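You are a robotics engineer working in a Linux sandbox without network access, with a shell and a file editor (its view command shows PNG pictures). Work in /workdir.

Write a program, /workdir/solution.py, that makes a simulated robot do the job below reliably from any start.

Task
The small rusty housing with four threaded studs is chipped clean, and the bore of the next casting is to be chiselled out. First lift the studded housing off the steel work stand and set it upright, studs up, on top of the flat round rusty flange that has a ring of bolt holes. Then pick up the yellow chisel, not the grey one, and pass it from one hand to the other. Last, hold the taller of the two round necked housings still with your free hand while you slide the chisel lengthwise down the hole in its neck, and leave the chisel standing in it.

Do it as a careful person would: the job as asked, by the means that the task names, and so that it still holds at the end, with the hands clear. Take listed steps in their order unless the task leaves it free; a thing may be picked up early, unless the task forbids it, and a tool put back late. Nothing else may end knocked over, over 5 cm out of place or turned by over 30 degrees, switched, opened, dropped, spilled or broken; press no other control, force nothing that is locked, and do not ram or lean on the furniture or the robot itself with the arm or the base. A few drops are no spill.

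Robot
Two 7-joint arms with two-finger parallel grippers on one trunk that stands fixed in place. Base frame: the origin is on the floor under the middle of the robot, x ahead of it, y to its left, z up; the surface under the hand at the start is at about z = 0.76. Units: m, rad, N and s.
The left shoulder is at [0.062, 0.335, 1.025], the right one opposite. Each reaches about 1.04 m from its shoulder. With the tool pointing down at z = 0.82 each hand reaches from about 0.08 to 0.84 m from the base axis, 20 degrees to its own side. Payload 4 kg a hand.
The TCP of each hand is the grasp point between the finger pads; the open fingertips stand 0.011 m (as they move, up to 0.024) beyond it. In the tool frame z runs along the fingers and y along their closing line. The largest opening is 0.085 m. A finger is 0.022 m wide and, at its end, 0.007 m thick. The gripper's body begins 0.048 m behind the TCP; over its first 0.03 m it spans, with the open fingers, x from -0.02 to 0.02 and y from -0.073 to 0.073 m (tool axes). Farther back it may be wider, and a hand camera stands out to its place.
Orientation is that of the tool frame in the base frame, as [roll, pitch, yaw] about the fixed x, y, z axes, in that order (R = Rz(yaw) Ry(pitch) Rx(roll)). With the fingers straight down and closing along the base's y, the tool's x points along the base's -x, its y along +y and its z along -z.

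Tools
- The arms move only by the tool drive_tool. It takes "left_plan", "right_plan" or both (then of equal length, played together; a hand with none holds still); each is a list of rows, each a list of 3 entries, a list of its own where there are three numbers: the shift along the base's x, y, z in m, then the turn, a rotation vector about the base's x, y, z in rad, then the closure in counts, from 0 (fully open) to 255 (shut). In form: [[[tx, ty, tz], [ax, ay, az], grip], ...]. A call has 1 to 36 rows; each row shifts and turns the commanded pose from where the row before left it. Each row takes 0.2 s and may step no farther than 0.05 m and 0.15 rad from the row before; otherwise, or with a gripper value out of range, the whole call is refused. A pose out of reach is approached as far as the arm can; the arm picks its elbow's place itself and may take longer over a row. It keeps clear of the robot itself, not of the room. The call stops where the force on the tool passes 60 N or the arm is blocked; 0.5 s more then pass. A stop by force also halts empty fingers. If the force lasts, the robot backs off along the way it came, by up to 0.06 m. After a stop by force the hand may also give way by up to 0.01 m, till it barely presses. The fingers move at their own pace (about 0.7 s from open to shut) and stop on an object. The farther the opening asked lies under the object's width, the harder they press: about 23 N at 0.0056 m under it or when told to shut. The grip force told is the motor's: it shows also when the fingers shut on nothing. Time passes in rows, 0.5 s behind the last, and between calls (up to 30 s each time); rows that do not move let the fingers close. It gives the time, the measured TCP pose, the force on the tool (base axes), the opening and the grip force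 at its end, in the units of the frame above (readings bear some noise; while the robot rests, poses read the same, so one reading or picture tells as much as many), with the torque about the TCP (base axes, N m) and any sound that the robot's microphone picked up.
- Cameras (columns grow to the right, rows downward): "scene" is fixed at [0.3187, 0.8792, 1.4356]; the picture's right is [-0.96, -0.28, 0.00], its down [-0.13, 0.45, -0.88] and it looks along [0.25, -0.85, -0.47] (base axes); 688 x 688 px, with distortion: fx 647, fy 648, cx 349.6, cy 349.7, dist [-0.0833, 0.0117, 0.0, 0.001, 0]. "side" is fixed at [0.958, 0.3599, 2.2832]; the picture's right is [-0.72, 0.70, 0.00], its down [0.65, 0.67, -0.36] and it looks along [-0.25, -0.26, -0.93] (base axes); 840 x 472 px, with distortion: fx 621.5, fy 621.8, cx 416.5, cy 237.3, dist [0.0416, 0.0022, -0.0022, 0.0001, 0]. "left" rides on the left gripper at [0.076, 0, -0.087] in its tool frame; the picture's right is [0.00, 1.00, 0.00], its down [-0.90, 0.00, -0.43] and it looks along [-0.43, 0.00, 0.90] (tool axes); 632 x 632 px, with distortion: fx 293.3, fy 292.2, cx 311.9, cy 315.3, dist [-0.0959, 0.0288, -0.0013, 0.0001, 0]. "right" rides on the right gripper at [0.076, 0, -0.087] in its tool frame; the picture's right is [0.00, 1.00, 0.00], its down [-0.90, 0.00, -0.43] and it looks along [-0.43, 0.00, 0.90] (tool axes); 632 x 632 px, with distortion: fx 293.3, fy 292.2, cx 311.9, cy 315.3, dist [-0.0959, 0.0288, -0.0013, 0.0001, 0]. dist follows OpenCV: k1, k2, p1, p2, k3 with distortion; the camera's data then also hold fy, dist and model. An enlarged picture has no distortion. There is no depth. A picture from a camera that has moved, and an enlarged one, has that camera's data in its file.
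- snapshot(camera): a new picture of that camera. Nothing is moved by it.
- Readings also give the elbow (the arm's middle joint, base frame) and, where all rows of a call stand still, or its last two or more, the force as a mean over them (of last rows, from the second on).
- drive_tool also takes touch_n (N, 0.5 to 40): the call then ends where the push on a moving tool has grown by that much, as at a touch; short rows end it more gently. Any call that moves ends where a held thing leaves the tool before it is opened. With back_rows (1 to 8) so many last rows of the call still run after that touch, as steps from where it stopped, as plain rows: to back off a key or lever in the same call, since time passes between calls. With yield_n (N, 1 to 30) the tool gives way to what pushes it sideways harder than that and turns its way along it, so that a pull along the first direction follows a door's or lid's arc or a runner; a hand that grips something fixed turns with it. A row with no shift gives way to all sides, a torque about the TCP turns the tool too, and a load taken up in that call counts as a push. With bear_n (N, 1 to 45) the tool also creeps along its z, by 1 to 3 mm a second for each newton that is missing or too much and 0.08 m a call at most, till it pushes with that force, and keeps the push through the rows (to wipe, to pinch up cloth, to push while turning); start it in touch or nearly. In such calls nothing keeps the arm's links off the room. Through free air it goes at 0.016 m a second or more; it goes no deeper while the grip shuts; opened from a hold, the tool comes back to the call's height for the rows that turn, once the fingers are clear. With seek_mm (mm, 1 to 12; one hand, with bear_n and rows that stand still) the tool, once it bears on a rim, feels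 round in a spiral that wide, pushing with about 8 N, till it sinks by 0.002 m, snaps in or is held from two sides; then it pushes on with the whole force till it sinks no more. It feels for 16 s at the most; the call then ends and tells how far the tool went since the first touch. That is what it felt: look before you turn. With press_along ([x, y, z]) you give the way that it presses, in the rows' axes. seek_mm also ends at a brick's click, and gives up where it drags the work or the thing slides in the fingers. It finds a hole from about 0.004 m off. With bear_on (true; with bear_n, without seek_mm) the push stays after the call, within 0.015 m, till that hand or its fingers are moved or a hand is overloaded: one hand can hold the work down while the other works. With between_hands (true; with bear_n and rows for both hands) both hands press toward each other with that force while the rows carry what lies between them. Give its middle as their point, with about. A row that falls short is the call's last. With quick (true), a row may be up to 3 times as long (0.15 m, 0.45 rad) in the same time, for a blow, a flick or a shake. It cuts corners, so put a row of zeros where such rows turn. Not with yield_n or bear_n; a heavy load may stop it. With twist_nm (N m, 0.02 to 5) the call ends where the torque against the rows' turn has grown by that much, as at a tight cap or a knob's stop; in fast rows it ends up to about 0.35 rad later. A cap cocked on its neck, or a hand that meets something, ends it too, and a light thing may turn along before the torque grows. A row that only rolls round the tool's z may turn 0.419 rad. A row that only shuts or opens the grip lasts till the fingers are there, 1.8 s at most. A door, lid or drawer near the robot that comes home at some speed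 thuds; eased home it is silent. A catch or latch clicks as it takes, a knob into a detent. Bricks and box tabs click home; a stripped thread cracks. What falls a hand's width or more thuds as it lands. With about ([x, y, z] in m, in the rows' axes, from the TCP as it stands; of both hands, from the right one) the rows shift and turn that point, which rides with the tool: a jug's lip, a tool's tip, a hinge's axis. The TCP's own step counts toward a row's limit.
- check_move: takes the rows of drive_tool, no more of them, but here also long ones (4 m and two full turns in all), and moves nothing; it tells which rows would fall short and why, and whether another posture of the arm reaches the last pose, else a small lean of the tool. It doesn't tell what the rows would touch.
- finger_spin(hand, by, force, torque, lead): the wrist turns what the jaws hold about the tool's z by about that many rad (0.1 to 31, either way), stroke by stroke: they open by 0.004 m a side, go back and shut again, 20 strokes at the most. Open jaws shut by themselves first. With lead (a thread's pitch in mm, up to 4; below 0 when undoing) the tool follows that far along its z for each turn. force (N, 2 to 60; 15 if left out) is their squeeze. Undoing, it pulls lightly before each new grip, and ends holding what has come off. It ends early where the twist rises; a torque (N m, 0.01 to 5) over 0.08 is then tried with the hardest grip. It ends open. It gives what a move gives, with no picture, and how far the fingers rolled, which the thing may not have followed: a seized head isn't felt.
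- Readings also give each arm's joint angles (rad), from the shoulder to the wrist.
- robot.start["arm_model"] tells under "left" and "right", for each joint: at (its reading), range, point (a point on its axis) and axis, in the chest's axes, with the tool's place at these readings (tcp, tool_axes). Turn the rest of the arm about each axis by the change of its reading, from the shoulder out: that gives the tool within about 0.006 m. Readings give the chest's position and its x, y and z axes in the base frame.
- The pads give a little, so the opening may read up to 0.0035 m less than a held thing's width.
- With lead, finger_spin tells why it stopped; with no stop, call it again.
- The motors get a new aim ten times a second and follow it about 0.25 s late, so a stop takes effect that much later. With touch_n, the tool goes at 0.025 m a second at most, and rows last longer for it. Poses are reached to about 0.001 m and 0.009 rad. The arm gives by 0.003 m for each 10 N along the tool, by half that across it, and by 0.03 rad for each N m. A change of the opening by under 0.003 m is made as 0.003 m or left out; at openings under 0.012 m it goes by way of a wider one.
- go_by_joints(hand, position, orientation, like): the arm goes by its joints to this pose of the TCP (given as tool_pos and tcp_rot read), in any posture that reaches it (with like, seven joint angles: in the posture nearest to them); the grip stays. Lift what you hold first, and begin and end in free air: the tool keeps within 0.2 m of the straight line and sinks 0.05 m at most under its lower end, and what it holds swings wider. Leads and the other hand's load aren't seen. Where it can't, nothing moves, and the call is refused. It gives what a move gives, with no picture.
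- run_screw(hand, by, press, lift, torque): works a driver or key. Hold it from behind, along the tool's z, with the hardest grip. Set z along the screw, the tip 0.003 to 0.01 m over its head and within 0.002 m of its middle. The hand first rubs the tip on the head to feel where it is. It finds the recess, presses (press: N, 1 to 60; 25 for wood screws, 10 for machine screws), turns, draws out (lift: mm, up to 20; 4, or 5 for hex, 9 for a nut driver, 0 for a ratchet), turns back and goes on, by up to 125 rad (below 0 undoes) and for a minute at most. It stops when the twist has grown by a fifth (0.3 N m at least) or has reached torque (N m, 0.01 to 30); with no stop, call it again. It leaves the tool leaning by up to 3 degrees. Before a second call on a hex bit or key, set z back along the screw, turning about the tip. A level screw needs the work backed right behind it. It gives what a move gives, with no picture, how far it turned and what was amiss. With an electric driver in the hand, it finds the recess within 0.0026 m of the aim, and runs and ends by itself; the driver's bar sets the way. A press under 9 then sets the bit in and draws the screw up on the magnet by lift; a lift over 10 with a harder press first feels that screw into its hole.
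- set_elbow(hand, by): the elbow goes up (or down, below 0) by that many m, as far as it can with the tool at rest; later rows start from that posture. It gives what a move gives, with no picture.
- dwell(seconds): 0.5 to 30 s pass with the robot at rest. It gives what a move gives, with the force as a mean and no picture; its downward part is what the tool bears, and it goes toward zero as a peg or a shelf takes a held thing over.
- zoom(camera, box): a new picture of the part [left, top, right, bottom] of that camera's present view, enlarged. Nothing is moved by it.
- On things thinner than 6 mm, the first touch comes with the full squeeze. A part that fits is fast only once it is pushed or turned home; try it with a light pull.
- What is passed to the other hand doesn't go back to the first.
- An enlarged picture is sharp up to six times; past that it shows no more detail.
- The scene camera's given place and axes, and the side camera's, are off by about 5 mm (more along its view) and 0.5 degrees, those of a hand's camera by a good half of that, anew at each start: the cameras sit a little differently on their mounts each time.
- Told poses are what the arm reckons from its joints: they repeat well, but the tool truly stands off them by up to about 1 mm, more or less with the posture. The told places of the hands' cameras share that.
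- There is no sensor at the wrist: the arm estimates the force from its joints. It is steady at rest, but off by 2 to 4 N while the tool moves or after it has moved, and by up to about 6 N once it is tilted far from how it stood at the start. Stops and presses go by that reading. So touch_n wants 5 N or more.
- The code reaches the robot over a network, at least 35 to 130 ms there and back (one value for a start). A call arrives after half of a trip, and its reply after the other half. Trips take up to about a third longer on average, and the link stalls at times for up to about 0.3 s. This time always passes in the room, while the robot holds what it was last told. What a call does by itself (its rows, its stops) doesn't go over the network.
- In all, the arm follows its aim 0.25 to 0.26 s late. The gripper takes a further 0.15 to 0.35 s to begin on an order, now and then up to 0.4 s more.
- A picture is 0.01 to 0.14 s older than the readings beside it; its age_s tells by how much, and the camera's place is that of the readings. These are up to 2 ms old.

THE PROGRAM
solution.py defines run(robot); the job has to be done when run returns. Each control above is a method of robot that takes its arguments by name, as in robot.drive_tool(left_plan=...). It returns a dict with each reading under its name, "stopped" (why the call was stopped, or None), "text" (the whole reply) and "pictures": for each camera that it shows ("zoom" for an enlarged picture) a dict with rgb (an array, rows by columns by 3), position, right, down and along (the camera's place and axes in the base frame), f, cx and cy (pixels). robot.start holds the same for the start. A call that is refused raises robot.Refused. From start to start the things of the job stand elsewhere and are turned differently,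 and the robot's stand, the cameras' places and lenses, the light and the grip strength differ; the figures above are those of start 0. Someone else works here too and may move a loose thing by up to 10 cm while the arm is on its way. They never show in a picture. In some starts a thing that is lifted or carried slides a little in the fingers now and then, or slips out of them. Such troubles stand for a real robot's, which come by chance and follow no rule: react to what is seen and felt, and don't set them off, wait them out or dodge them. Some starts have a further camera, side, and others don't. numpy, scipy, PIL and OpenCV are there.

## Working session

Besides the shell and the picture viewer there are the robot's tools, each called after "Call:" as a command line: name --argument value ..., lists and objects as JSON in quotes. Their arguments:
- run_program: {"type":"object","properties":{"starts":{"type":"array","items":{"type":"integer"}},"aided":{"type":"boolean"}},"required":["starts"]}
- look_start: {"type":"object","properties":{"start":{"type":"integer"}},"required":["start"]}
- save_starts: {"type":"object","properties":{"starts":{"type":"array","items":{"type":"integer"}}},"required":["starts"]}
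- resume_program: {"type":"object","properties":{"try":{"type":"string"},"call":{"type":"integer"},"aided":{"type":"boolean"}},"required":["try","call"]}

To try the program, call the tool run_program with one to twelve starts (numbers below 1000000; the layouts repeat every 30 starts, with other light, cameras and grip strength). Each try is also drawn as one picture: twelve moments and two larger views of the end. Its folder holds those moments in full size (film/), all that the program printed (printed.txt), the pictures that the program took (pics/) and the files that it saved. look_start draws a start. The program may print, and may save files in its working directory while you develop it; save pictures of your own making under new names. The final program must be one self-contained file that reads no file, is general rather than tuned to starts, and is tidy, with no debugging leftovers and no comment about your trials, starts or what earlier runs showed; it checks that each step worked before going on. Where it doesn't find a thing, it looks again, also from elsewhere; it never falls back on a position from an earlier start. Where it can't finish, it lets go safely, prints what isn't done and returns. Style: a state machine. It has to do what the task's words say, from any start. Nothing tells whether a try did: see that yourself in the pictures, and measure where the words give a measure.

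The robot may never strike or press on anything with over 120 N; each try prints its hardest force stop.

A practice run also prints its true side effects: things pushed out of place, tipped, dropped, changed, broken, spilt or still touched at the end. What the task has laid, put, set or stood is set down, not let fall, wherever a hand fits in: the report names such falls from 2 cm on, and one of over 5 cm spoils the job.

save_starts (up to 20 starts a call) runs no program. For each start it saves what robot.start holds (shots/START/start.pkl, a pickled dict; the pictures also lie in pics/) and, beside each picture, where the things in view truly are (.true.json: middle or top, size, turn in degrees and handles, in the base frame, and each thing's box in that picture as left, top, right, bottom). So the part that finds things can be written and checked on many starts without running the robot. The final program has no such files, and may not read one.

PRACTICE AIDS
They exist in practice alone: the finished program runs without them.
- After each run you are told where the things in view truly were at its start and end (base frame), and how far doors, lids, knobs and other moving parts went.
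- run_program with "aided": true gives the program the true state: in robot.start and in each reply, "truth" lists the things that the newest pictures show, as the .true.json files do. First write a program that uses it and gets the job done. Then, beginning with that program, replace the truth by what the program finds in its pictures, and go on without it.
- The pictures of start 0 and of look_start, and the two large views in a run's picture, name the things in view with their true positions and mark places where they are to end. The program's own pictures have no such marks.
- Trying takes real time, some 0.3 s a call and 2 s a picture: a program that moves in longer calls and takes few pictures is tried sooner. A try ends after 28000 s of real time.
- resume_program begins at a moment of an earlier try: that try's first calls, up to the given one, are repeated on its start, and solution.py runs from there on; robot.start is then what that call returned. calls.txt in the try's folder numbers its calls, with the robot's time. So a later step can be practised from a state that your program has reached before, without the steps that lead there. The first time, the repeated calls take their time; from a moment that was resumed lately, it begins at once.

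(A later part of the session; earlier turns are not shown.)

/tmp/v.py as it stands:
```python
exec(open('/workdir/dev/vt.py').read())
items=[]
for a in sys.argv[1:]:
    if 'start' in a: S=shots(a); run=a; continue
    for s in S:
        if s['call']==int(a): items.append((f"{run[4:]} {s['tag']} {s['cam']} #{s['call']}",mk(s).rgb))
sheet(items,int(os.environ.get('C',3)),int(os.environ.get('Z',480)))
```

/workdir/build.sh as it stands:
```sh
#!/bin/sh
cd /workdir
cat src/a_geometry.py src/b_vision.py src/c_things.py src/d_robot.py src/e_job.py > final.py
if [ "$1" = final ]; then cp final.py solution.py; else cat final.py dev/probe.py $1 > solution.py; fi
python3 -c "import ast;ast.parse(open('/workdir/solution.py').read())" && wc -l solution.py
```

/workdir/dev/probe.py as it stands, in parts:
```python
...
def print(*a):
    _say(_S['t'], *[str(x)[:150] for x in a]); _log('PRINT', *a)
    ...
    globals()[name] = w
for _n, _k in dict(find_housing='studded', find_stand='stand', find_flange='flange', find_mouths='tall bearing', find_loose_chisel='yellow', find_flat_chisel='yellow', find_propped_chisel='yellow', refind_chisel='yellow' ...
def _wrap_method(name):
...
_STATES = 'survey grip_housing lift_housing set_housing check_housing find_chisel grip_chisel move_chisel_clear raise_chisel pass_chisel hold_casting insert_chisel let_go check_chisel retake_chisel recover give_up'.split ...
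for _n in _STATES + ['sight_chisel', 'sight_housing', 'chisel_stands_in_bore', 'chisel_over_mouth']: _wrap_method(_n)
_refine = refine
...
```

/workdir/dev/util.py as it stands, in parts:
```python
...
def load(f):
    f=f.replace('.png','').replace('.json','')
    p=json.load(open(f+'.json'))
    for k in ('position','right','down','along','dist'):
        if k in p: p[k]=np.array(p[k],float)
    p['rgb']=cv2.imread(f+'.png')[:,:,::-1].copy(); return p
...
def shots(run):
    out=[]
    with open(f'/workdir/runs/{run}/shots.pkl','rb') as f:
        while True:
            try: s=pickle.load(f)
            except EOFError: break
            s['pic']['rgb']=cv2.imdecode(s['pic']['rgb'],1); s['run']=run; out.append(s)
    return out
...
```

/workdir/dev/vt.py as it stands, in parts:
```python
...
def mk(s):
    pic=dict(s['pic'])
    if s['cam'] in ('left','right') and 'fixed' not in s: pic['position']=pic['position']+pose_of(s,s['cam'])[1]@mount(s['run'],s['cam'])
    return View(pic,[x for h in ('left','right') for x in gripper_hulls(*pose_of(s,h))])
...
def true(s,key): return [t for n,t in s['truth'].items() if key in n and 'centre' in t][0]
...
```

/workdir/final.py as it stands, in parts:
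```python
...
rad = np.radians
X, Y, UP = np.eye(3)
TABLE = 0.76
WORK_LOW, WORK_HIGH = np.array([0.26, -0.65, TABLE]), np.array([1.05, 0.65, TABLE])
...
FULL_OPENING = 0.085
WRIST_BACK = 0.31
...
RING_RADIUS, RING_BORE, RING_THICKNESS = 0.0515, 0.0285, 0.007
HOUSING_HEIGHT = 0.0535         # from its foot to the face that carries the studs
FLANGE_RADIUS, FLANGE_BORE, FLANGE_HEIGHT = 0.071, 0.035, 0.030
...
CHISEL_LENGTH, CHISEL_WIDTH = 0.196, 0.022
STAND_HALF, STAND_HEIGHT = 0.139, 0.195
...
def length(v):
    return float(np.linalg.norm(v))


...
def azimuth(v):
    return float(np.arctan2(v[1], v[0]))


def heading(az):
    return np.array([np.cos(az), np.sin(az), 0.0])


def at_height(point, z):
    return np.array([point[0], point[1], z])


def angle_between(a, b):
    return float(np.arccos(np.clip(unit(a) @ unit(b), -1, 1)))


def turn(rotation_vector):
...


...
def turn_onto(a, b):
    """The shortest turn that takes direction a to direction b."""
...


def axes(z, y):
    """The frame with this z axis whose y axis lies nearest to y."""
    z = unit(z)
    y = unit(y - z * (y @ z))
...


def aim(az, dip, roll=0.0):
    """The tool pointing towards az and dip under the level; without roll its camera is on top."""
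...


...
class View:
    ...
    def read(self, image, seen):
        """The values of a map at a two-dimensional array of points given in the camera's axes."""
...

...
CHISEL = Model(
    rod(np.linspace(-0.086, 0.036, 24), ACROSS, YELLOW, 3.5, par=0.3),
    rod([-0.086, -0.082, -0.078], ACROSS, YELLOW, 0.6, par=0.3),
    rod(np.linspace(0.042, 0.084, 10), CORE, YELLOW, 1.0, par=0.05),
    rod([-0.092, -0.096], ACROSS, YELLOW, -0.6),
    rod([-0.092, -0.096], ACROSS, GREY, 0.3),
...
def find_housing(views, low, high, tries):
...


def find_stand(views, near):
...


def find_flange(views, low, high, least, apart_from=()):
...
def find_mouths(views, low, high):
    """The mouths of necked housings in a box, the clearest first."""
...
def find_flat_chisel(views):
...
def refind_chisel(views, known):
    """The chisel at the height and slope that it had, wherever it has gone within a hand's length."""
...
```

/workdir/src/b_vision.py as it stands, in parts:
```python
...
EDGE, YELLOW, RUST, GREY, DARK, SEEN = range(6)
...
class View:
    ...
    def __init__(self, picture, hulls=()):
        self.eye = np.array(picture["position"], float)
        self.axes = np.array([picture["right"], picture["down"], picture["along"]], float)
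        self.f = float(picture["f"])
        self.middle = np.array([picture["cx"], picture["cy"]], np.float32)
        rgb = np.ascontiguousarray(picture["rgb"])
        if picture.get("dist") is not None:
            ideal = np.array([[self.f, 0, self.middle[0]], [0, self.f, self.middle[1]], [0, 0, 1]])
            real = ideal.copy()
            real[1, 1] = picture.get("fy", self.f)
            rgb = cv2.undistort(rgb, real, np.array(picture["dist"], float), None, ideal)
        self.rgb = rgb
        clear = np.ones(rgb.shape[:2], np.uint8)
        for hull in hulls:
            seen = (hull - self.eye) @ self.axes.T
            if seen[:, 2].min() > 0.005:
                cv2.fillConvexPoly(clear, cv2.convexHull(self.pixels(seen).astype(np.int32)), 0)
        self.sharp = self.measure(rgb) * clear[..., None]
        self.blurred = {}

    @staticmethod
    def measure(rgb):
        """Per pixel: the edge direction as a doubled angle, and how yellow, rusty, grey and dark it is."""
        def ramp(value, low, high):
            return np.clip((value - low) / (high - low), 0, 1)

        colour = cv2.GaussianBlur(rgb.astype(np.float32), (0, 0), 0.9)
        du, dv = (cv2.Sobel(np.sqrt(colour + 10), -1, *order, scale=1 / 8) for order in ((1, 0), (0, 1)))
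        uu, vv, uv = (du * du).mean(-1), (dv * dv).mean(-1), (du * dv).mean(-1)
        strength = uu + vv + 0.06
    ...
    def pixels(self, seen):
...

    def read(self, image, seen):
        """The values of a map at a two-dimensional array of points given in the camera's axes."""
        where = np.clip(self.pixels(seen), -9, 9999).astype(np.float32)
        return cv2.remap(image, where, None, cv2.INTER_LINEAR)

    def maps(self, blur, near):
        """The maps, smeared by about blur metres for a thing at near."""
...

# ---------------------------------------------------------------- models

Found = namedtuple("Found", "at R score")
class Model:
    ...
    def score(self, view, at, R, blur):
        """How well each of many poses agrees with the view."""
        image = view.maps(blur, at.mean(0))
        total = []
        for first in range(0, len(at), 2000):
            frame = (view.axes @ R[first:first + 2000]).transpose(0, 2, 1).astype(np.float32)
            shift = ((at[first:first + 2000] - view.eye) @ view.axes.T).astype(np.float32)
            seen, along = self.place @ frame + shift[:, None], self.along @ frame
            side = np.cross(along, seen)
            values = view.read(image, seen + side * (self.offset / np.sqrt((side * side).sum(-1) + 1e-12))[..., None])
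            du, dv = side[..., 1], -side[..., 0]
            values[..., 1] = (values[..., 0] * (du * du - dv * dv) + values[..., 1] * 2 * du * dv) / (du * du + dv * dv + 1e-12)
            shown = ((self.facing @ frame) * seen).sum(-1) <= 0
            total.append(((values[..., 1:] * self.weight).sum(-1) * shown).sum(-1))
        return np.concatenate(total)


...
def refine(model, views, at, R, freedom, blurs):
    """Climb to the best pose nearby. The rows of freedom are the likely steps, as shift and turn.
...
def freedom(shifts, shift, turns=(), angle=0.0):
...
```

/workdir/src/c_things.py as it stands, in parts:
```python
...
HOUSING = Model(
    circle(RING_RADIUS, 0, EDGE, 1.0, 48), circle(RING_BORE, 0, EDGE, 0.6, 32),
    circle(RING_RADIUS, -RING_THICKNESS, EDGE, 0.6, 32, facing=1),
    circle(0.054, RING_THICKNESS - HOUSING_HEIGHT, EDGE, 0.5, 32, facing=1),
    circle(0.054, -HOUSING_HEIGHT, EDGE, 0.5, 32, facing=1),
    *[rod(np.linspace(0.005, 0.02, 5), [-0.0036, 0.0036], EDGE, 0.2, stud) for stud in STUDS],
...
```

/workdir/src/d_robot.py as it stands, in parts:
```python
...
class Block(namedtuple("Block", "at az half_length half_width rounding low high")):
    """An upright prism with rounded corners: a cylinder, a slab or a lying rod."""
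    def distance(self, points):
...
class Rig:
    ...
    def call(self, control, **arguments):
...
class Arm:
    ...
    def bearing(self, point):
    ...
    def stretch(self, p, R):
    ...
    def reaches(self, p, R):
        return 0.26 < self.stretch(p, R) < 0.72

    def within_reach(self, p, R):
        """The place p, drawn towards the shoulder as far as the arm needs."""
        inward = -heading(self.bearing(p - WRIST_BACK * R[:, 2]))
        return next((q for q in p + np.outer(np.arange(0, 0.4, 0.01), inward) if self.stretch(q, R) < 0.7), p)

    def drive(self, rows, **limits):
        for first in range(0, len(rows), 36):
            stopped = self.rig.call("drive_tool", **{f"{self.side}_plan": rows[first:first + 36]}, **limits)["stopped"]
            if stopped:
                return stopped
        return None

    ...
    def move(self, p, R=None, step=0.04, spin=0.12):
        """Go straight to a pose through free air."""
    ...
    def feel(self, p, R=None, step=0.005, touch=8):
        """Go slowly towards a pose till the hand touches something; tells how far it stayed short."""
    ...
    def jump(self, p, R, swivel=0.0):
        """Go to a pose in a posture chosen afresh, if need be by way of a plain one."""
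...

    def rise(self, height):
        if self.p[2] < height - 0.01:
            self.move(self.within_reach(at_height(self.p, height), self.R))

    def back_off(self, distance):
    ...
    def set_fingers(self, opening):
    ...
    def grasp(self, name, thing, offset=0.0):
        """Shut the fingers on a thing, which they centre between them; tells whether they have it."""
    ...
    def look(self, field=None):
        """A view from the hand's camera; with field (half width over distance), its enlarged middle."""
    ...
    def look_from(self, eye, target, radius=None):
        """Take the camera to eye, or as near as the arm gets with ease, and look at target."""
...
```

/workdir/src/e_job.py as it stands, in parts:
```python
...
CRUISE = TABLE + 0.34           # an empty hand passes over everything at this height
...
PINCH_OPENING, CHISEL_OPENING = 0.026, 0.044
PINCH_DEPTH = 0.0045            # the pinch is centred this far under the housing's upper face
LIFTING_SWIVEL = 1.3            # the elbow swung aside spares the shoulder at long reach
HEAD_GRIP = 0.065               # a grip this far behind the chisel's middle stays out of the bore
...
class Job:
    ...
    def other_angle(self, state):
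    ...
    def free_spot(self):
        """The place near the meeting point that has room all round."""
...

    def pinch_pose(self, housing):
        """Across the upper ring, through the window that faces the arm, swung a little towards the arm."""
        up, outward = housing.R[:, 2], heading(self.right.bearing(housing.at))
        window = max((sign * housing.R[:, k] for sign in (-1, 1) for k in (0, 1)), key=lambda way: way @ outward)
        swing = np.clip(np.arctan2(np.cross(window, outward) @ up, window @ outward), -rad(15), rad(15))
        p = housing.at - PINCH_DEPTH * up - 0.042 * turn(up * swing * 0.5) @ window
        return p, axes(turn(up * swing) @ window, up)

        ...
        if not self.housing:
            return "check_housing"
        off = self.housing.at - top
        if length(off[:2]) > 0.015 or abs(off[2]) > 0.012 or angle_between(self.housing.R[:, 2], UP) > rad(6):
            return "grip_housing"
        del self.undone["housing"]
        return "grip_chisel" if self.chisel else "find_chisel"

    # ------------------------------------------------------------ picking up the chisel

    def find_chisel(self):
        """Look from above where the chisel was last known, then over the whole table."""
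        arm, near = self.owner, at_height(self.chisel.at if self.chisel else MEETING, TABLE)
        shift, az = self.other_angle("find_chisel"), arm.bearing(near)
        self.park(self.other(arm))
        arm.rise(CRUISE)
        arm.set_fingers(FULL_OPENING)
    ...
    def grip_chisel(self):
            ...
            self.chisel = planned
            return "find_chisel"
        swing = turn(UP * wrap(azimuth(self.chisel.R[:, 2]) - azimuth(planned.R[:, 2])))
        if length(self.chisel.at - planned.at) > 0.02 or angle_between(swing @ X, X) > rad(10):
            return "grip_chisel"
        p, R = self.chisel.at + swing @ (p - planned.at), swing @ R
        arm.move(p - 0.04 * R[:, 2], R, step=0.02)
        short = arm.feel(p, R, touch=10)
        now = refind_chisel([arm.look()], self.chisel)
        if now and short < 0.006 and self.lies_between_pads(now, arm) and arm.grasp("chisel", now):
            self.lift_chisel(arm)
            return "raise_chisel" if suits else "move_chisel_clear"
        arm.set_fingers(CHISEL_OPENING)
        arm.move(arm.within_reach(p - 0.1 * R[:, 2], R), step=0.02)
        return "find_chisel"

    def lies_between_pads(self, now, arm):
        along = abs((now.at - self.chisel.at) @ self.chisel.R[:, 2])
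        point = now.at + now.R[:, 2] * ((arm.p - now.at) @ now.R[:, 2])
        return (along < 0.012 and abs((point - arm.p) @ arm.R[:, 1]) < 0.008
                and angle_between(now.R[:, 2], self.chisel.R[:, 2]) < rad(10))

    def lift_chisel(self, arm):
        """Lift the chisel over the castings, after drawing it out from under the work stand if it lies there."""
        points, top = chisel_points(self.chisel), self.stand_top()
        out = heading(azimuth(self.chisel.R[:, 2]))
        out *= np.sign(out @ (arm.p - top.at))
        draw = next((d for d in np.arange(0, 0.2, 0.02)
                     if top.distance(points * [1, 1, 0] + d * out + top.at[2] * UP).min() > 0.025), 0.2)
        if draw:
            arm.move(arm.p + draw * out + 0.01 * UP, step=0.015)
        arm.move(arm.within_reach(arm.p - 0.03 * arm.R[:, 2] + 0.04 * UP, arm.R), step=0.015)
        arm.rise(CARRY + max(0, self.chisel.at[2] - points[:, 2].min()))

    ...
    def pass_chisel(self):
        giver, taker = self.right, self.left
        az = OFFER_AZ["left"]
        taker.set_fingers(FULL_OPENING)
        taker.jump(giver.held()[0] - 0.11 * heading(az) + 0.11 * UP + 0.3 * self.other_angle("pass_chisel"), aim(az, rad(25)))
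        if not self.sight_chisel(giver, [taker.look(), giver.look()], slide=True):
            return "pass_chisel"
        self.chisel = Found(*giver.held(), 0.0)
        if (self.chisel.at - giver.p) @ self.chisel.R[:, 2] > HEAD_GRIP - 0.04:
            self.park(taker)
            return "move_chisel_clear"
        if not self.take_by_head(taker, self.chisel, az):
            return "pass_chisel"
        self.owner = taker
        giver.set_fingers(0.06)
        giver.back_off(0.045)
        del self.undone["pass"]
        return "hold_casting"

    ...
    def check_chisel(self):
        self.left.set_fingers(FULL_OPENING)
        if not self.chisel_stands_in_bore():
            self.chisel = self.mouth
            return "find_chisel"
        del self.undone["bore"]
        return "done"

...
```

View /workdir/runs/011_start10/film.png

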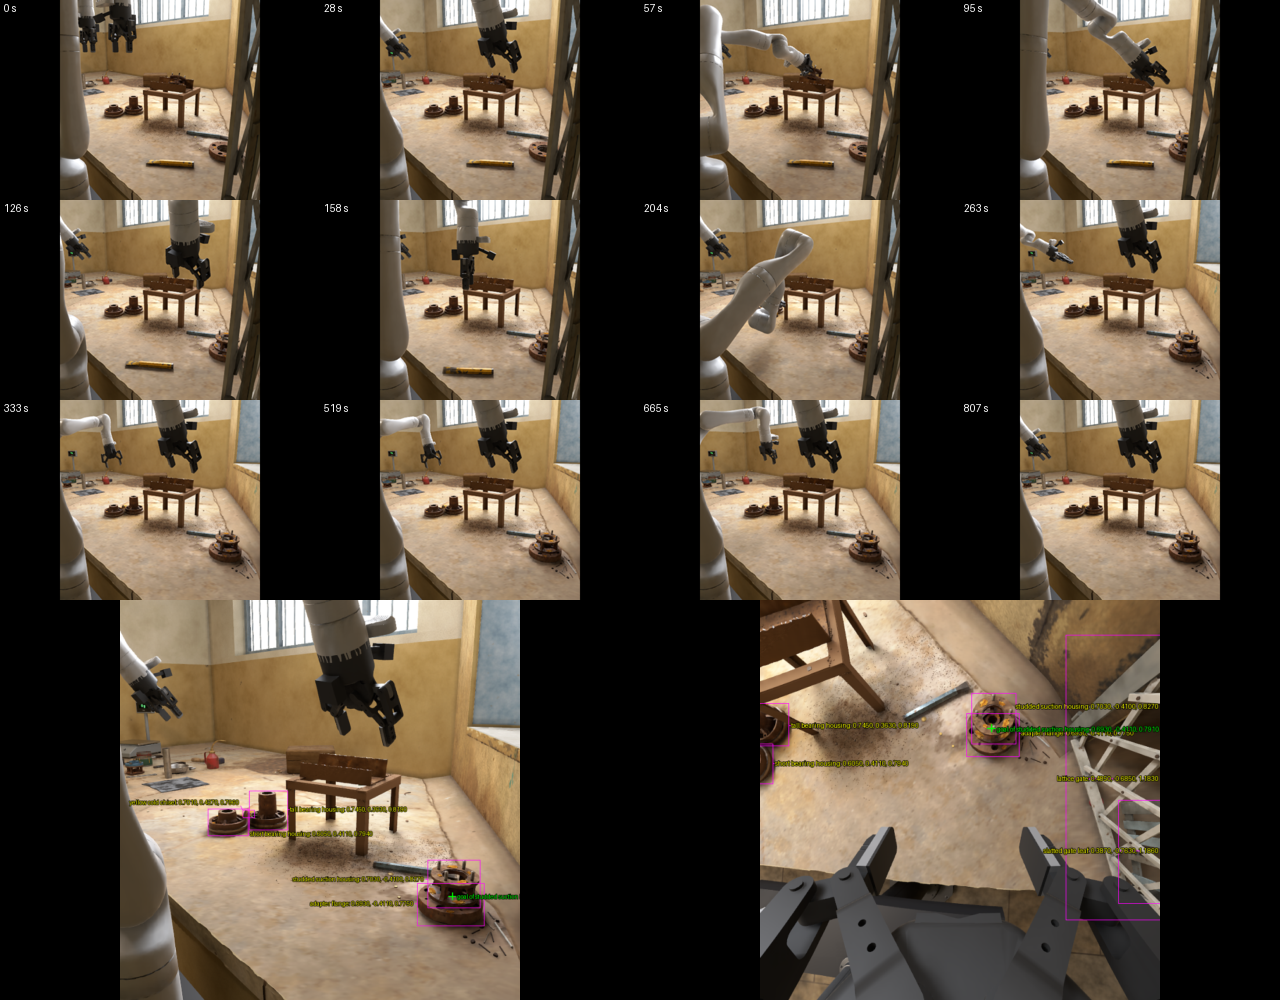

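```bash
cd /workdir && dmesg 2>/dev/null | tail -5; cat dev/vt.py; cat > /tmp/m.py <<'E'
exec(open('/workdir/dev/vt.py').read())
import resource,time
S=shots('011_start0')
def rss(): return resource.getrusage(0).ru_maxrss//1024
print(rss())
t=time.process_time(); V=[mk(s) for s in S[:6]]; print('views',rss(),time.process_time()-t)
for name,f in dict(m=lambda:find_mouths(V, WORK_LOW + 0.04 * UP, WORK_HIGH + 0.17 * UP), f=lambda:find_flange(V, WORK_LOW, WORK_HIGH, 1.1),
  h=lambda:find_housing(V, WORK_LOW + (STAND_HEIGHT + 0.03) * UP, WORK_HIGH + 0.37 * UP, 8), s=lambda:find_stand(V,np.array([.873,.053,1.03])), c=lambda:find_flat_chisel(V)).items():
    t=time.process_time(); r=f(); print(name,rss(),round(time.process_time()-t,1), [(x.at.round(3),round(x.score,2)) for x in (r if isinstance(r,list) else [r])])
E
python3 /tmp/m.py
```

```text
import sys; sys.path.insert(0,'/workdir/dev')
from util import shots, sheet, os, glob, pickle, json
import time
exec(open('/workdir/src/a_geometry.py').read()+open('/workdir/src/b_vision.py').read()+(open('/workdir/src/c_things.py').read() if os.path.exists('/workdir/src/c_things.py') else ''))
def pose_of(s,h):
    r=s['read']; return np.array(r[h+'_tool_pos']),Rotation.from_euler('xyz',r[h+'_tcp_rot']).as_matrix(),r[h+'_gripper_width']
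_M={}
def mount(run,h):
    i=int(run.split('start')[1])
    if (i,h) not in _M:
        st=pickle.load(open(f'/workdir/shots/{i}/start.pkl','rb'))
        _M[i,h]=mount_error(st['pictures'][h],np.array(st[h+'_tool_pos']),Rotation.from_euler('xyz',st[h+'_tcp_rot']).as_matrix())
    return _M[i,h]
def mk(s):
    pic=dict(s['pic'])
    if s['cam'] in ('left','right') and 'fixed' not in s: pic['position']=pic['position']+pose_of(s,s['cam'])[1]@mount(s['run'],s['cam'])
    return View(pic,[x for h in ('left','right') for x in gripper_hulls(*pose_of(s,h))])
def pick(S,tag,cam=None,k=0):
    L=[s for s in S if s['tag']==tag and (cam is None or s['cam']==cam)]; return L[k] if L else None
def true(s,key): return [t for n,t in s['truth'].items() if key in n and 'centre' in t][0]
COL=[(0,255,0),(255,0,255),(255,0,0),(0,255,255),(0,0,255)]
def draw(view,model,at,R,im=None,only=None):
    im=view.rgb.copy() if im is None else im
    F=(view.axes@R).T; seen=model.place@F+view.axes@(at-view.eye); side=np.cross(model.along@F,seen)
    shown=((model.facing@F)*seen).sum(-1)<=0
    seen=seen+side*(model.offset/np.linalg.norm(side,axis=1))[:,None]
    for uv,w,ok in zip(view.pixels(seen),model.weight,shown):
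        c=int(np.abs(w).argmax())
        if ok and (only is None or c in only) and np.abs(uv).max()<5000: cv2.circle(im,tuple(int(round(x*16)) for x in uv),24,COL[c] if w[c]>0 or c==0 else (255,255,255),-1,cv2.LINE_AA,4)
    return im
def crop(view,im,P,r):
    seen=view.axes@(P-view.eye); u,v=view.pixels(seen); h=view.f*r/seen[2]
    return cv2.warpAffine(im,np.array([[250/h,0,250-u*250/h],[0,250/h,250-v*250/h]]),(500,500))
RUNS=sorted(r for r in os.listdir('/workdir/runs') if os.path.exists(f'/workdir/runs/{r}/shots.pkl'))
91
views 202 0.5173630399999999
m 434 3.0 [(array([0.605, 0.41 , 0.829]), 2.95), (array([0.742, 0.363, 0.881]), 2.75)]
f 526 1.6 [(array([ 0.691, -0.409,  0.79 ]), 1.8)]
h 637 11.3 [(array([0.876, 0.054, 1.037]), 2.29)]
s 637 1.9 [(array([0.873, 0.093, 0.955]), 1.16)]
c 637 2.1 [(array([ 0.442, -0.292,  0.771]), 3.8)]
```

```bash
cd /workdir && for r in 011_start6 011_start18 011_start20; do echo $r; grep -A14 -m1 '== lift_housing' runs/$r/log.txt | grep '^#' | grep -v snapshot | sed -E 's/ F\[[^]]*\]//; s/, /,/g' | cut -c1-120; done; python3 - <<'E'
import pickle
st=pickle.load(open('/workdir/shots/0/start.pkl','rb')); print(st['arm_model']['right']['range'])
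E
./lg 011_start20 '== grip_chisel' 70 | grep -v '^#'; ./lg 011_start10 '== grip_chisel' 24
```

```text
011_start6
#24 82.8 drive[6] right [0.819,-0.006,1.091] w0.0088 q[1.0,0.9,1.1,1.4,1.3,-0.4,-0.4] e[0.24,-0.06,1.29]  
#25 84.1 drive[4] right [0.763,-0.03,1.106] w0.0088 q[1.1,0.8,1.2,1.6,1.2,-0.5,-0.2] e[0.2,-0.06,1.32]  
#26 90.6 drive[7] right [0.601,-0.04,1.106] w0.0088 q[1.7,0.8,1.1,1.9,-1.5,-0.5,2.1] e[0.04,-0.04,1.33]  
#27 93.9 drive[14] right [0.577,-0.416,0.998] w0.0088 q[0.9,0.7,0.9,2.5,-0.5,-0.9,1.2] e[0.24,-0.12,1.34]  
#29 96.2 drive[6] right [0.662,-0.43,0.879] w0.0088 q[0.7,1.3,0.7,2.2,-0.8,-1.2,0.9] e[0.38,-0.07,1.12]  
#31 97.8 drive[4] right [0.642,-0.41,0.855] w0.0088 q[0.8,1.4,0.7,2.2,-0.9,-1.2,0.9] e[0.36,-0.05,1.09]  
#32 100.6 drive[14] touch right [0.643,-0.41,0.838] w0.0088 q[0.8,1.4,0.6,2.1,-0.9,-1.2,0.9] e[0.37,-0.05,1.07]  stopped
#33 102.7 drive[1] right [0.642,-0.41,0.837] w0.0265 q[0.7,1.4,0.6,2.1,-0.9,-1.2,0.9] e[0.37,-0.05,1.07]  
011_start18
#24 61.0 drive[6] right [0.87,0.044,1.093] w0.009 q[0.9,1.0,1.2,1.0,1.6,-0.5,-0.9] e[0.28,-0.04,1.23]  
#25 62.6 drive[4] right [0.815,0.018,1.107] w0.009 q[1.0,0.9,1.2,1.3,1.5,-0.5,-0.6] e[0.23,-0.05,1.28]  
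#26 65.0 drive[7] right [0.62,-0.04,1.108] w0.009 q[1.7,1.1,1.5,1.9,0.8,0.1,-0.4] e[0.01,0.05,1.21]  
#27 68.3 drive[12] right [0.626,-0.369,0.999] w0.009 q[1.2,1.4,1.7,2.3,0.7,-0.6,-0.4] e[0.22,0.06,1.07]  
#29 71.5 drive[6] right [0.71,-0.382,0.878] w0.009 q[1.1,2.1,1.6,2.0,0.1,-0.3,-0.6] e[0.23,-0.0,0.82]  
#31 74.3 drive[4] right [0.694,-0.361,0.855] w0.009 q[1.2,2.1,1.5,2.0,0.1,-0.3,-0.6] e[0.2,0.01,0.81]  
#32 77.5 drive[14] touch right [0.695,-0.361,0.838] w0.009 q[1.2,2.1,1.5,1.9,-0.0,-0.2,-0.5] e[0.19,0.0,0.8]  stopped in
#33 80.1 drive[1] right [0.695,-0.36,0.838] w0.0265 q[1.2,2.1,1.5,2.0,-0.0,-0.2,-0.5] e[0.19,0.0,0.81]  
011_start20
#24 60.5 drive[6] right [0.822,0.093,1.092] w0.0089 q[1.1,1.0,1.2,1.1,1.7,-0.4,-1.0] e[0.24,-0.01,1.24]  
#25 62.2 drive[4] right [0.77,0.064,1.105] w0.0089 q[1.2,0.9,1.2,1.4,1.5,-0.3,-0.7] e[0.19,-0.03,1.29]  
#26 65.6 drive[7] right [0.62,-0.04,1.106] w0.0089 q[1.7,1.1,1.5,1.9,1.2,0.1,-0.8] e[0.01,0.04,1.21]  
#27 68.8 drive[11] right [0.579,-0.321,0.999] w0.0089 q[1.4,1.5,1.8,2.4,0.9,-0.5,-0.6] e[0.14,0.08,1.05]  
#29 72.5 drive[6] right [0.665,-0.336,0.878] w0.0089 q[1.3,2.1,1.6,2.1,0.4,-0.3,-0.9] e[0.16,0.02,0.82]  
#31 78.2 drive[3] right [0.655,-0.333,0.854] w0.0089 q[1.2,1.7,1.1,2.1,-1.0,-0.5,0.7] e[0.2,0.06,0.95]  
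#32 81.5 drive[14] touch right [0.655,-0.332,0.838] w0.0089 q[1.3,1.8,1.1,2.0,-1.1,-0.4,0.7] e[0.2,0.06,0.93]  stopped i
#33 83.5 drive[1] right [0.655,-0.332,0.838] w0.0263 q[1.3,1.8,1.1,2.0,-1.1,-0.4,0.7] e[0.2,0.06,0.93]  
[[-3.05433, 3.05433], [-2.19911, 2.19911], [-3.05433, 3.05433], [0.03491, 2.53073], [-3.05433, 3.05433], [-2.04204, 2.04204], [-3.05433, 3.05433]]
== grip_chisel
   refind_chisel -> [0.459 0.035 0.771] z[ 0.74 -0.67  0.  ] s3.71 | true [0.46,0.032,0.771] y-43.0 t0 
   refind_chisel -> [0.478 0.144 0.771] z[-0.71  0.7   0.  ] s2.15 | true [0.527,0.096,0.771] y-48.0 t0 
== find_chisel
   find_flat_chisel -> [0.528 0.102 0.771] z[ 0.69 -0.73 -0.  ] s3.29 | true [0.527,0.096,0.771] y-48.0 t0 
   find_loose_chisel -> [0.528 0.102 0.771] z[ 0.69 -0.73 -0.  ] s3.29 | true [0.527,0.096,0.771] y-48.0 t0 
== grip_chisel
   refind_chisel -> [0.526 0.099 0.771] z[ 0.69 -0.73 -0.  ] s3.71 | true [0.527,0.096,0.771] y-48.0 t0 
   refind_chisel -> [0.525 0.1   0.771] z[ 0.68 -0.73 -0.  ] s3.35 | true [0.527,0.096,0.771] y-48.0 t0 
== raise_chisel
== pass_chisel
   sight_chisel -> True held [(([0.551,0.06 ,0.946]),([ 0.  , 0.01,-1.  ]),'in tool',([-0.002, 0.   , 0.016]),([-1.  ,-0.  , 0.01]))] | true [0.551,0.059,0.945] y116.0 t90
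== hold_casting
   find_mouths -> [0.746 0.416 0.877] z[0. 0. 1.] s2.66 | true [0.744,0.413,0.819] y-65.0 t0 
   sight_chisel -> True held [(([0.684,0.475,1.02 ]),([ 0.,-0.,-1.]),'in tool',([-0.056, 0.   , 0.033]),([-0.87, 0.  , 0.49]))] | true [0.684,0.475,1.018] y152.0 t90
   find_mouths -> [0.746 0.416 0.877] z[0. 0. 1.] s2.27 | true [0.744,0.413,0.819] y-65.0 t0 
== insert_chisel
   find_mouths -> [0.745 0.415 0.877] z[0. 0. 1.] s2.08 | true [0.744,0.414,0.819] y-65.0 t0 
   chisel_over_mouth -> 0.0008487625362428175 held [(([0.745,0.415,0.98 ]),([ 0.,-0.,-1.]),'in tool',([-0.056, 0.   , 0.033]),([-0.87, 0.  , 0.49]))] | true [0.744,0.416,0.977] y161.0 t90
   chisel_over_mouth -> -0.0002160787700861583 held [(([0.744,0.415,0.872]),([ 0.,-0.,-1.]),'in tool',([-0.056, 0.   , 0.033]),([-0.87, 0.  , 0.49]))] | true [0.744,0.415,0.867] y153.0 t90
== let_go
== check_chisel
== grip_chisel
#42 101.4 go_by right [0.456,-0.302,1.1] F[1.4,-1.1,-1.0] w0.0847  
#43 103.4 drive[1] right [0.456,-0.302,1.1] F[1.8,-1.7,-0.5] w0.0437  
#44 105.4 drive[6] right [0.456,-0.302,0.875] F[1.4,-2.4,0.2] w0.0437  
   refind_chisel -> [ 0.456 -0.301  0.771] z[-0.66  0.76 -0.  ] s3.88 | true [0.454,-0.299,0.771] y130.0 t0 
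#46 108.6 drive[3] right [0.456,-0.301,0.825] F[0.7,-0.7,-0.9] w0.0437  
#47 110.8 drive[8] touch right [0.456,-0.301,0.804] F[0.6,-1.5,1.6] w0.0441  TOUCH7
   refind_chisel -> [ 0.384 -0.249  0.771] z[-0.66  0.75  0.  ] s2.23 | true [0.385,-0.251,0.771] y130.0 t0 
#49 113.5 drive[1] right [0.456,-0.302,0.805] F[1.1,-2.1,-0.9] w0.0437  
#50 115.3 drive[5] right [0.455,-0.301,0.886] F[0.5,-0.9,-1.1] w0.0437  
== find_chisel
#51 117.7 drive[6] right [0.455,-0.3,1.1] F[-0.7,-1.8,-1.1] w0.0437  
#52 119.7 drive[1] right [0.456,-0.3,1.099] F[-0.8,-1.4,-1.5] w0.0851  
#53 125.6 go_by right [0.417,-0.408,1.131] F[0.1,-2.1,0.6] w0.0851  
#55 132.0 go_by right [0.396,-0.189,1.132] F[0.9,-1.9,-1.2] w0.0851  
   find_flat_chisel -> [ 0.386 -0.254  0.771] z[-0.67  0.74 -0.  ] s3.78 | true [0.385,-0.251,0.771] y130.0 t0 
   find_loose_chisel -> [ 0.386 -0.254  0.771] z[-0.67  0.74 -0.  ] s3.78 | true [0.385,-0.251,0.771] y130.0 t0 
== grip_chisel
#57 136.5 go_by right [0.386,-0.254,1.1] F[0.7,-2.5,-2.4] w0.0851  
#58 138.1 drive[1] right [0.386,-0.254,1.1] F[0.7,-2.4,-2.4] w0.0437  
#59 140.1 drive[6] right [0.386,-0.253,0.875] F[-1.1,-0.2,-1.0] w0.0437  
   refind_chisel -> [ 0.386 -0.253  0.771] z[-0.65  0.76  0.  ] s3.87 | true [0.385,-0.251,0.771] y130.0 t0 
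#61 142.7 drive[3] right [0.386,-0.253,0.826] F[1.1,-1.1,0.1] w0.0437  
#62 145.1 drive[8] touch right [0.386,-0.253,0.786] F[1.2,-3.0,0.3] w0.0437  
```

```bash
cd /workdir && python3 - <<'E'
import re
s=open('src/b_vision.py').read()
old=s[s.index("        self.sharp = self.measure(rgb)"):s.index("    @staticmethod\n    def measure")]
s=s.replace(old,'''        sharp = cv2.GaussianBlur(self.measure(rgb) * clear[..., None], (0, 0), 0.5)
        self.pyramid = [sharp, cv2.GaussianBlur(sharp, (0, 0), 0.87)]
        for _ in range(5):
            self.pyramid.append(cv2.GaussianBlur(cv2.pyrDown(self.pyramid[-1]), (0, 0), 0.6))

''')
old=s[s.index("    def read(self, image, seen):"):s.index("# ---------------------------------------------------------------- models")]
s=s.replace(old,'''    def level(self, blur, near):
        """The level of the pyramid that is smeared by about blur metres for a thing at near."""
        return int(np.clip(round(np.log2(self.f * blur / length(near - self.eye))) + 1, 0, len(self.pyramid) - 1))

    def read(self, level, seen):
        """The values of the maps at a two-dimensional array of points given in the camera's axes."""
        where = np.clip(self.pixels(seen) / 2 ** max(level - 1, 0), -9, 9999).astype(np.float32)
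        return cv2.remap(self.pyramid[level], where, None, cv2.INTER_LINEAR)

    def colour(self, channel, points, blur):
        """How much of a colour lies at each point, and whether this view shows the point at all."""
        parts = np.array_split((points - self.eye) @ self.axes.T, len(points) // 30000 + 1)
        return np.array([np.concatenate([self.read(level, part[None])[0, :, kind + 1] for part in parts])
                         for level, kind in ((self.level(blur, points.mean(0)), channel), (0, SEEN))])


''')
s=s.replace("        image = view.maps(blur, at.mean(0))\n","        level = view.level(blur, at.mean(0))\n").replace("view.read(image, seen +","view.read(level, seen +")
s=s.replace("range(0, len(at), 2000)","range(0, len(at), 500)").replace("first + 2000","first + 500")
open('src/b_vision.py','w').write(s)
E
python3 /tmp/m.py
cat > /tmp/g.py <<'E'
exec(open('/workdir/dev/vt.py').read())
def known(s):
    t=true(s,'yellow'); return t
for run,calls,K in [('011_start10',[128,147,166],([0.701,0.427,0.796],[-0.61,-0.74,0.28])),('011_start10',[48],([0.456,-0.301,0.771],[-0.66,0.76,0])),('011_start10',[63],([0.386,-0.253,0.771],[-0.65,0.76,0])),
   ('011_start20',None,([0.459,0.035,0.771],[0.74,-0.67,0])),('011_start6',[77],([0.539,-0.221,0.771],[-1,0,0]))]:
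    S=shots(run)
    if calls is None: calls=[[s['call'] for s in S if s['tag']=='grip_chisel'][1]]
    for c in calls:
        s=[x for x in S if x['call']==c][0]; v=mk(s)
        k=Found(np.array(K[0]),turn_onto(UP,np.array(K[1])),0)
        loc=refine(CHISEL,[v],k.at,k.R,freedom((X,Y),0.001,(UP,),0.01),(0.0015,0.001))
        g=refind_chisel([v],k)
        print(run,c,'local',(loc.at-k.at).round(3),round(loc.score,2),'global',g and ((g.at-k.at).round(3),round(g.score,2)))
E
python3 /tmp/g.py; python3 /tmp/v.py 011_start10 125 128 48
```

```text
90
views 275 0.5624399190000001
m 278 2.3 [(array([0.605, 0.41 , 0.829]), 2.95), (array([0.742, 0.363, 0.881]), 2.75)]
f 278 0.9 [(array([ 0.691, -0.409,  0.79 ]), 1.8)]
h 371 10.4 [(array([0.876, 0.054, 1.037]), 2.29)]
s 371 1.6 [(array([0.873, 0.093, 0.955]), 1.16)]
c 371 1.8 [(array([ 0.442, -0.292,  0.771]), 3.79)]
011_start10 128 local [-0.002 -0.001  0.   ] 2.24 global (array([ 0.026,  0.035, -0.002]), 2.72)
011_start10 147 local [-0.002 -0.001  0.   ] 2.33 global (array([ 0.023,  0.031, -0.001]), 2.97)
011_start10 166 local [-0.002 -0.002  0.   ] 2.34 global (array([ 0.022,  0.031, -0.001]), 3.0)
011_start10 48 local [0.028 0.014 0.   ] -0.94 global (array([-0.072,  0.052,  0.   ]), 2.23)
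011_start10 63 local [-0.    -0.002  0.   ] 3.34 global (array([-0.   , -0.001,  0.   ]), 3.34)
011_start20 48 local [-0.028 -0.019  0.   ] -0.73 global (array([0.019, 0.11 , 0.   ]), 2.14)
011_start6 77 local [ 0.001 -0.001  0.   ] 3.79 global (array([ 0.001, -0.001,  0.   ]), 3.79)
```

View /workdir/view/a.png

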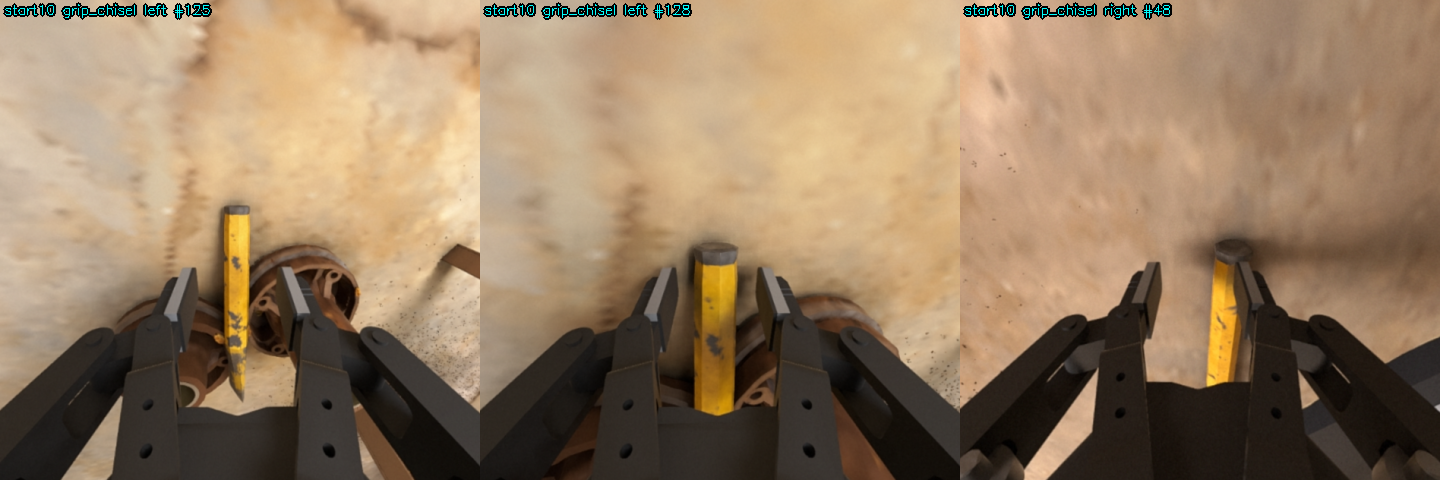

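```bash
cd /workdir && python3 - <<'E'
s=open('src/d_robot.py').read()
def rep(old,new,cnt=1):
    global s
    assert s.count(old)>=1,(old,s.count(old)); s=s.replace(old,new)
rep('''        return 0.26 < self.stretch(p, R) < 0.72
''','''        return 0.29 < self.stretch(p, R) < 0.72
''')
old=s[s.index("    def within_reach"):s.index("    def drive(self")]
rep(old,'''    def within_reach(self, p, R):
        """The place p, shifted towards the shoulder or away from it as far as the arm needs."""
        shifts = np.outer(sorted(np.arange(-0.4, 0.2, 0.01), key=abs), heading(self.bearing(p - WRIST_BACK * R[:, 2])))
        return next((q for q in p + shifts if 0.3 < self.stretch(q, R) < 0.7), p)

''')
rep('''    def rise(self, height):''','''    def raise_elbow(self):
        if abs(self.rig.readings[f"{self.side}_joint angles"][2]) > 0.5:
            self.rig.call("set_elbow", hand=self.side, by=0.4)

    def rise(self, height):''')
open('src/d_robot.py','w').write(s)

s=open('src/e_job.py').read()
rep('''LIFTING_SWIVEL = 1.3 ''','''SETTING_AZ = rad(-45)           # from this side the right arm has room at the flange
LIFTING_SWIVEL = 1.3 ''')
old=s[s.index("    def pinch_pose"):s.index("    # ------------------------------------------------------------ picking up the chisel")]
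rep(old,'''    def on_stand(self):
        return self.housing.at[2] > self.stand.at[2]

    def pinch_pose(self):
        """Across the upper ring, through the window that faces the arm, swung a little towards the arm."""
        at, frame, _ = self.housing
        up, outward = frame[:, 2], heading(self.right.bearing(at) if self.on_stand() else self.setting_direction())
        window = max((sign * frame[:, k] for sign in (-1, 1) for k in (0, 1)), key=lambda way: way @ outward)
        swing = np.clip(np.arctan2(np.cross(window, outward) @ up, window @ outward), -rad(15), rad(15))
        p = at - PINCH_DEPTH * up - 0.042 * turn(up * swing * 0.5) @ window
        return p, axes(turn(up * swing) @ window, up)

    def grip_housing(self):
        arm, rough = self.right, self.housing.at
        az, shift = arm.bearing(rough), 0.4 * self.other_angle("grip_housing")
        arm.set_fingers(FULL_OPENING)
        views = [arm.look_from(rough - 0.14 * heading(az + side) + 0.24 * UP + shift, rough, 0.11) for side in (rad(35), rad(-35))]
        seen = find_housing(views, rough - 0.03, rough + 0.03, 2)
        if not seen:
            return "survey" if self.on_stand() else "check_housing"
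        self.housing = seen
        p, R = self.pinch_pose()
        near = p - 0.055 * R[:, 2]
        above = arm.within_reach(at_height(near - 0.07 * R[:, 2] * self.on_stand(), max(near[2] + 0.07, CRUISE)), R)
        arm.rise(CRUISE)
        arm.jump(above, R, LIFTING_SWIVEL * self.on_stand())
        arm.set_fingers(PINCH_OPENING)
        arm.move(near, R, step=0.02)
        now = refine(HOUSING, [arm.look()], seen.at, seen.R, freedom((X, Y, UP), 0.003), (0.002, 0.001))
        in_place = now.score > 0.9 and length(now.at - seen.at) < 0.012
        if in_place and arm.feel(p, R, touch=10) < 0.006 and arm.grasp("housing", seen, PINCH_DEPTH):
            return "lift_housing"
        arm.set_fingers(PINCH_OPENING)
        arm.move(near, R, step=0.02)
        arm.move(above, R, step=0.02)
        return "grip_housing"

    def lift_housing(self):
        arm = self.right
        if self.on_stand():
            arm.move(arm.p - 0.035 * arm.R[:, 2] + 0.03 * arm.R[:, 1], step=0.008)
            arm.move(arm.p - 0.06 * heading(arm.bearing(arm.p)) + 0.015 * UP, step=0.02)
            clear = at_height(self.free_spot() - 0.1 * Y + 0.07 * X, arm.p[2])
            arm.move(clear, aim(rad(-10), rad(8), -np.pi / 2), 0.03, 0.08)
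            arm.raise_elbow()
        else:
            arm.move(arm.p + 0.04 * UP, step=0.008)
        return "set_housing"

    def setting_pose(self, az):
        """The hand's pose with the housing upright in the middle of the flange."""
        R = aim(az, 0.0, -np.pi / 2)
        return self.flange.at + HOUSING_HEIGHT * UP - R @ self.right.load.at, R

    def setting_direction(self):
        """The way to the flange on which the lower knuckle keeps clear of the chisel."""
        if not self.chisel:
            return SETTING_AZ
        lying = Block(self.chisel.at, azimuth(self.chisel.R[:, 2]), CHISEL_LENGTH / 2, 0.0, 0.014, TABLE, TABLE + 0.06)

        def merit(az):
            knuckle = at_height(self.flange.at, TABLE + 0.02) - np.outer(np.linspace(0.08, 0.18, 6), heading(az))
            return min(lying.distance(knuckle).min(), 0.04) - 0.01 * abs(az - SETTING_AZ)
        return max(rad(np.arange(-70, 16, 5)), key=merit)

    def set_housing(self):
        arm, az = self.right, self.setting_direction()
        p, R = self.setting_pose(az)
        tipped = aim(az, rad(14), -np.pi / 2)
        for up in (0.15, 0.22):
            arm.move(arm.within_reach(p - 0.07 * heading(az) + up * UP - 0.03 * R[:, 0], tipped), tipped, 0.03, 0.08)
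            seen = find_flange([arm.look()], self.flange.at - 0.12, self.flange.at + 0.12, 0.7)
            if seen:
                self.flange = seen if length(seen.at - self.flange.at) > 0.008 else self.flange
                break
        arm.raise_elbow()
        p, R = self.setting_pose(az)
        arm.move(p + 0.04 * UP, R, 0.025, 0.07)
        arm.move(p + 0.02 * UP, R, 0.01)
        for _ in range(3):
            arm.feel(p - 0.012 * UP, R, step=0.002, touch=7)
            if arm.p[2] - p[2] < 0.005:
                break
        if abs(arm.p[2] - p[2]) > 0.009:
            arm.move(p + 0.05 * UP, R, 0.01)
            return "set_housing"
        arm.set_fingers(PINCH_OPENING)
        arm.back_off(0.045)
        arm.move(arm.p - 0.02 * heading(az) + 0.16 * UP, aim(az, rad(30), -np.pi / 2))
        return "check_housing"

    def check_housing(self):
        arm, top = self.right, self.flange.at + HOUSING_HEIGHT * UP
        az, shift = arm.bearing(top), self.other_angle("check_housing")
        arm.set_fingers(FULL_OPENING)
        arm.rise(CRUISE)
        views = [arm.look_from(top - 0.16 * heading(az + side) + 0.36 * UP + shift, top, 0.17) for side in (rad(20), rad(-40))]
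        seen = find_housing(views, top - [0.1, 0.1, 0.035], top + [0.1, 0.1, 0.015], 3)
        if not seen:
            return "check_housing"
        self.housing, off = seen, seen.at - top
        if length(off[:2]) > FLANGE_RADIUS - RING_RADIUS or abs(off[2]) > 0.012 or angle_between(seen.R[:, 2], UP) > rad(6):
            return "grip_housing"
        self.undone.pop("housing")
        return "grip_chisel" if self.chisel else "find_chisel"

''')
old=s[s.index("        now = refind_chisel([arm.look()], self.chisel)"):s.index("            self.lift_chisel(arm)")]
rep(old,'''        if short < 0.006 and chisel_still_there([arm.look()], self.chisel) and arm.grasp("chisel", self.chisel):
''')
old=s[s.index("    def lies_between_pads"):s.index("    def lift_chisel")]
rep(old,'')
rep('del self.undone["pass"]','self.undone.pop("pass")'); rep('del self.undone["bore"]','self.undone.pop("bore")')
open('src/e_job.py','w').write(s)
s=open('src/c_things.py').read()
s+='''

def chisel_still_there(views, known):
    """Half hidden between the fingers, the chisel counts as unmoved unless it clearly fits better elsewhere."""
    here = refine(CHISEL, views, known.at, known.R, freedom((X, Y), 0.001, (UP,), 0.01), (0.0015, 0.001))
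    best = refind_chisel(views, known)
    return length(here.at - known.at) < 0.008 and here.score > 0.6 * (best.score if best else 1.5)
'''
open('src/c_things.py','w').write(s)
s=open('dev/probe.py').read()
rep("['sight_chisel', 'sight_housing', ","['sight_chisel', ")
rep("refind_chisel='yellow', ","refind_chisel='yellow', chisel_still_there='yellow', ")
open('dev/probe.py','w').write(s)
E
./build.sh
```

```text
1353 solution.py
```

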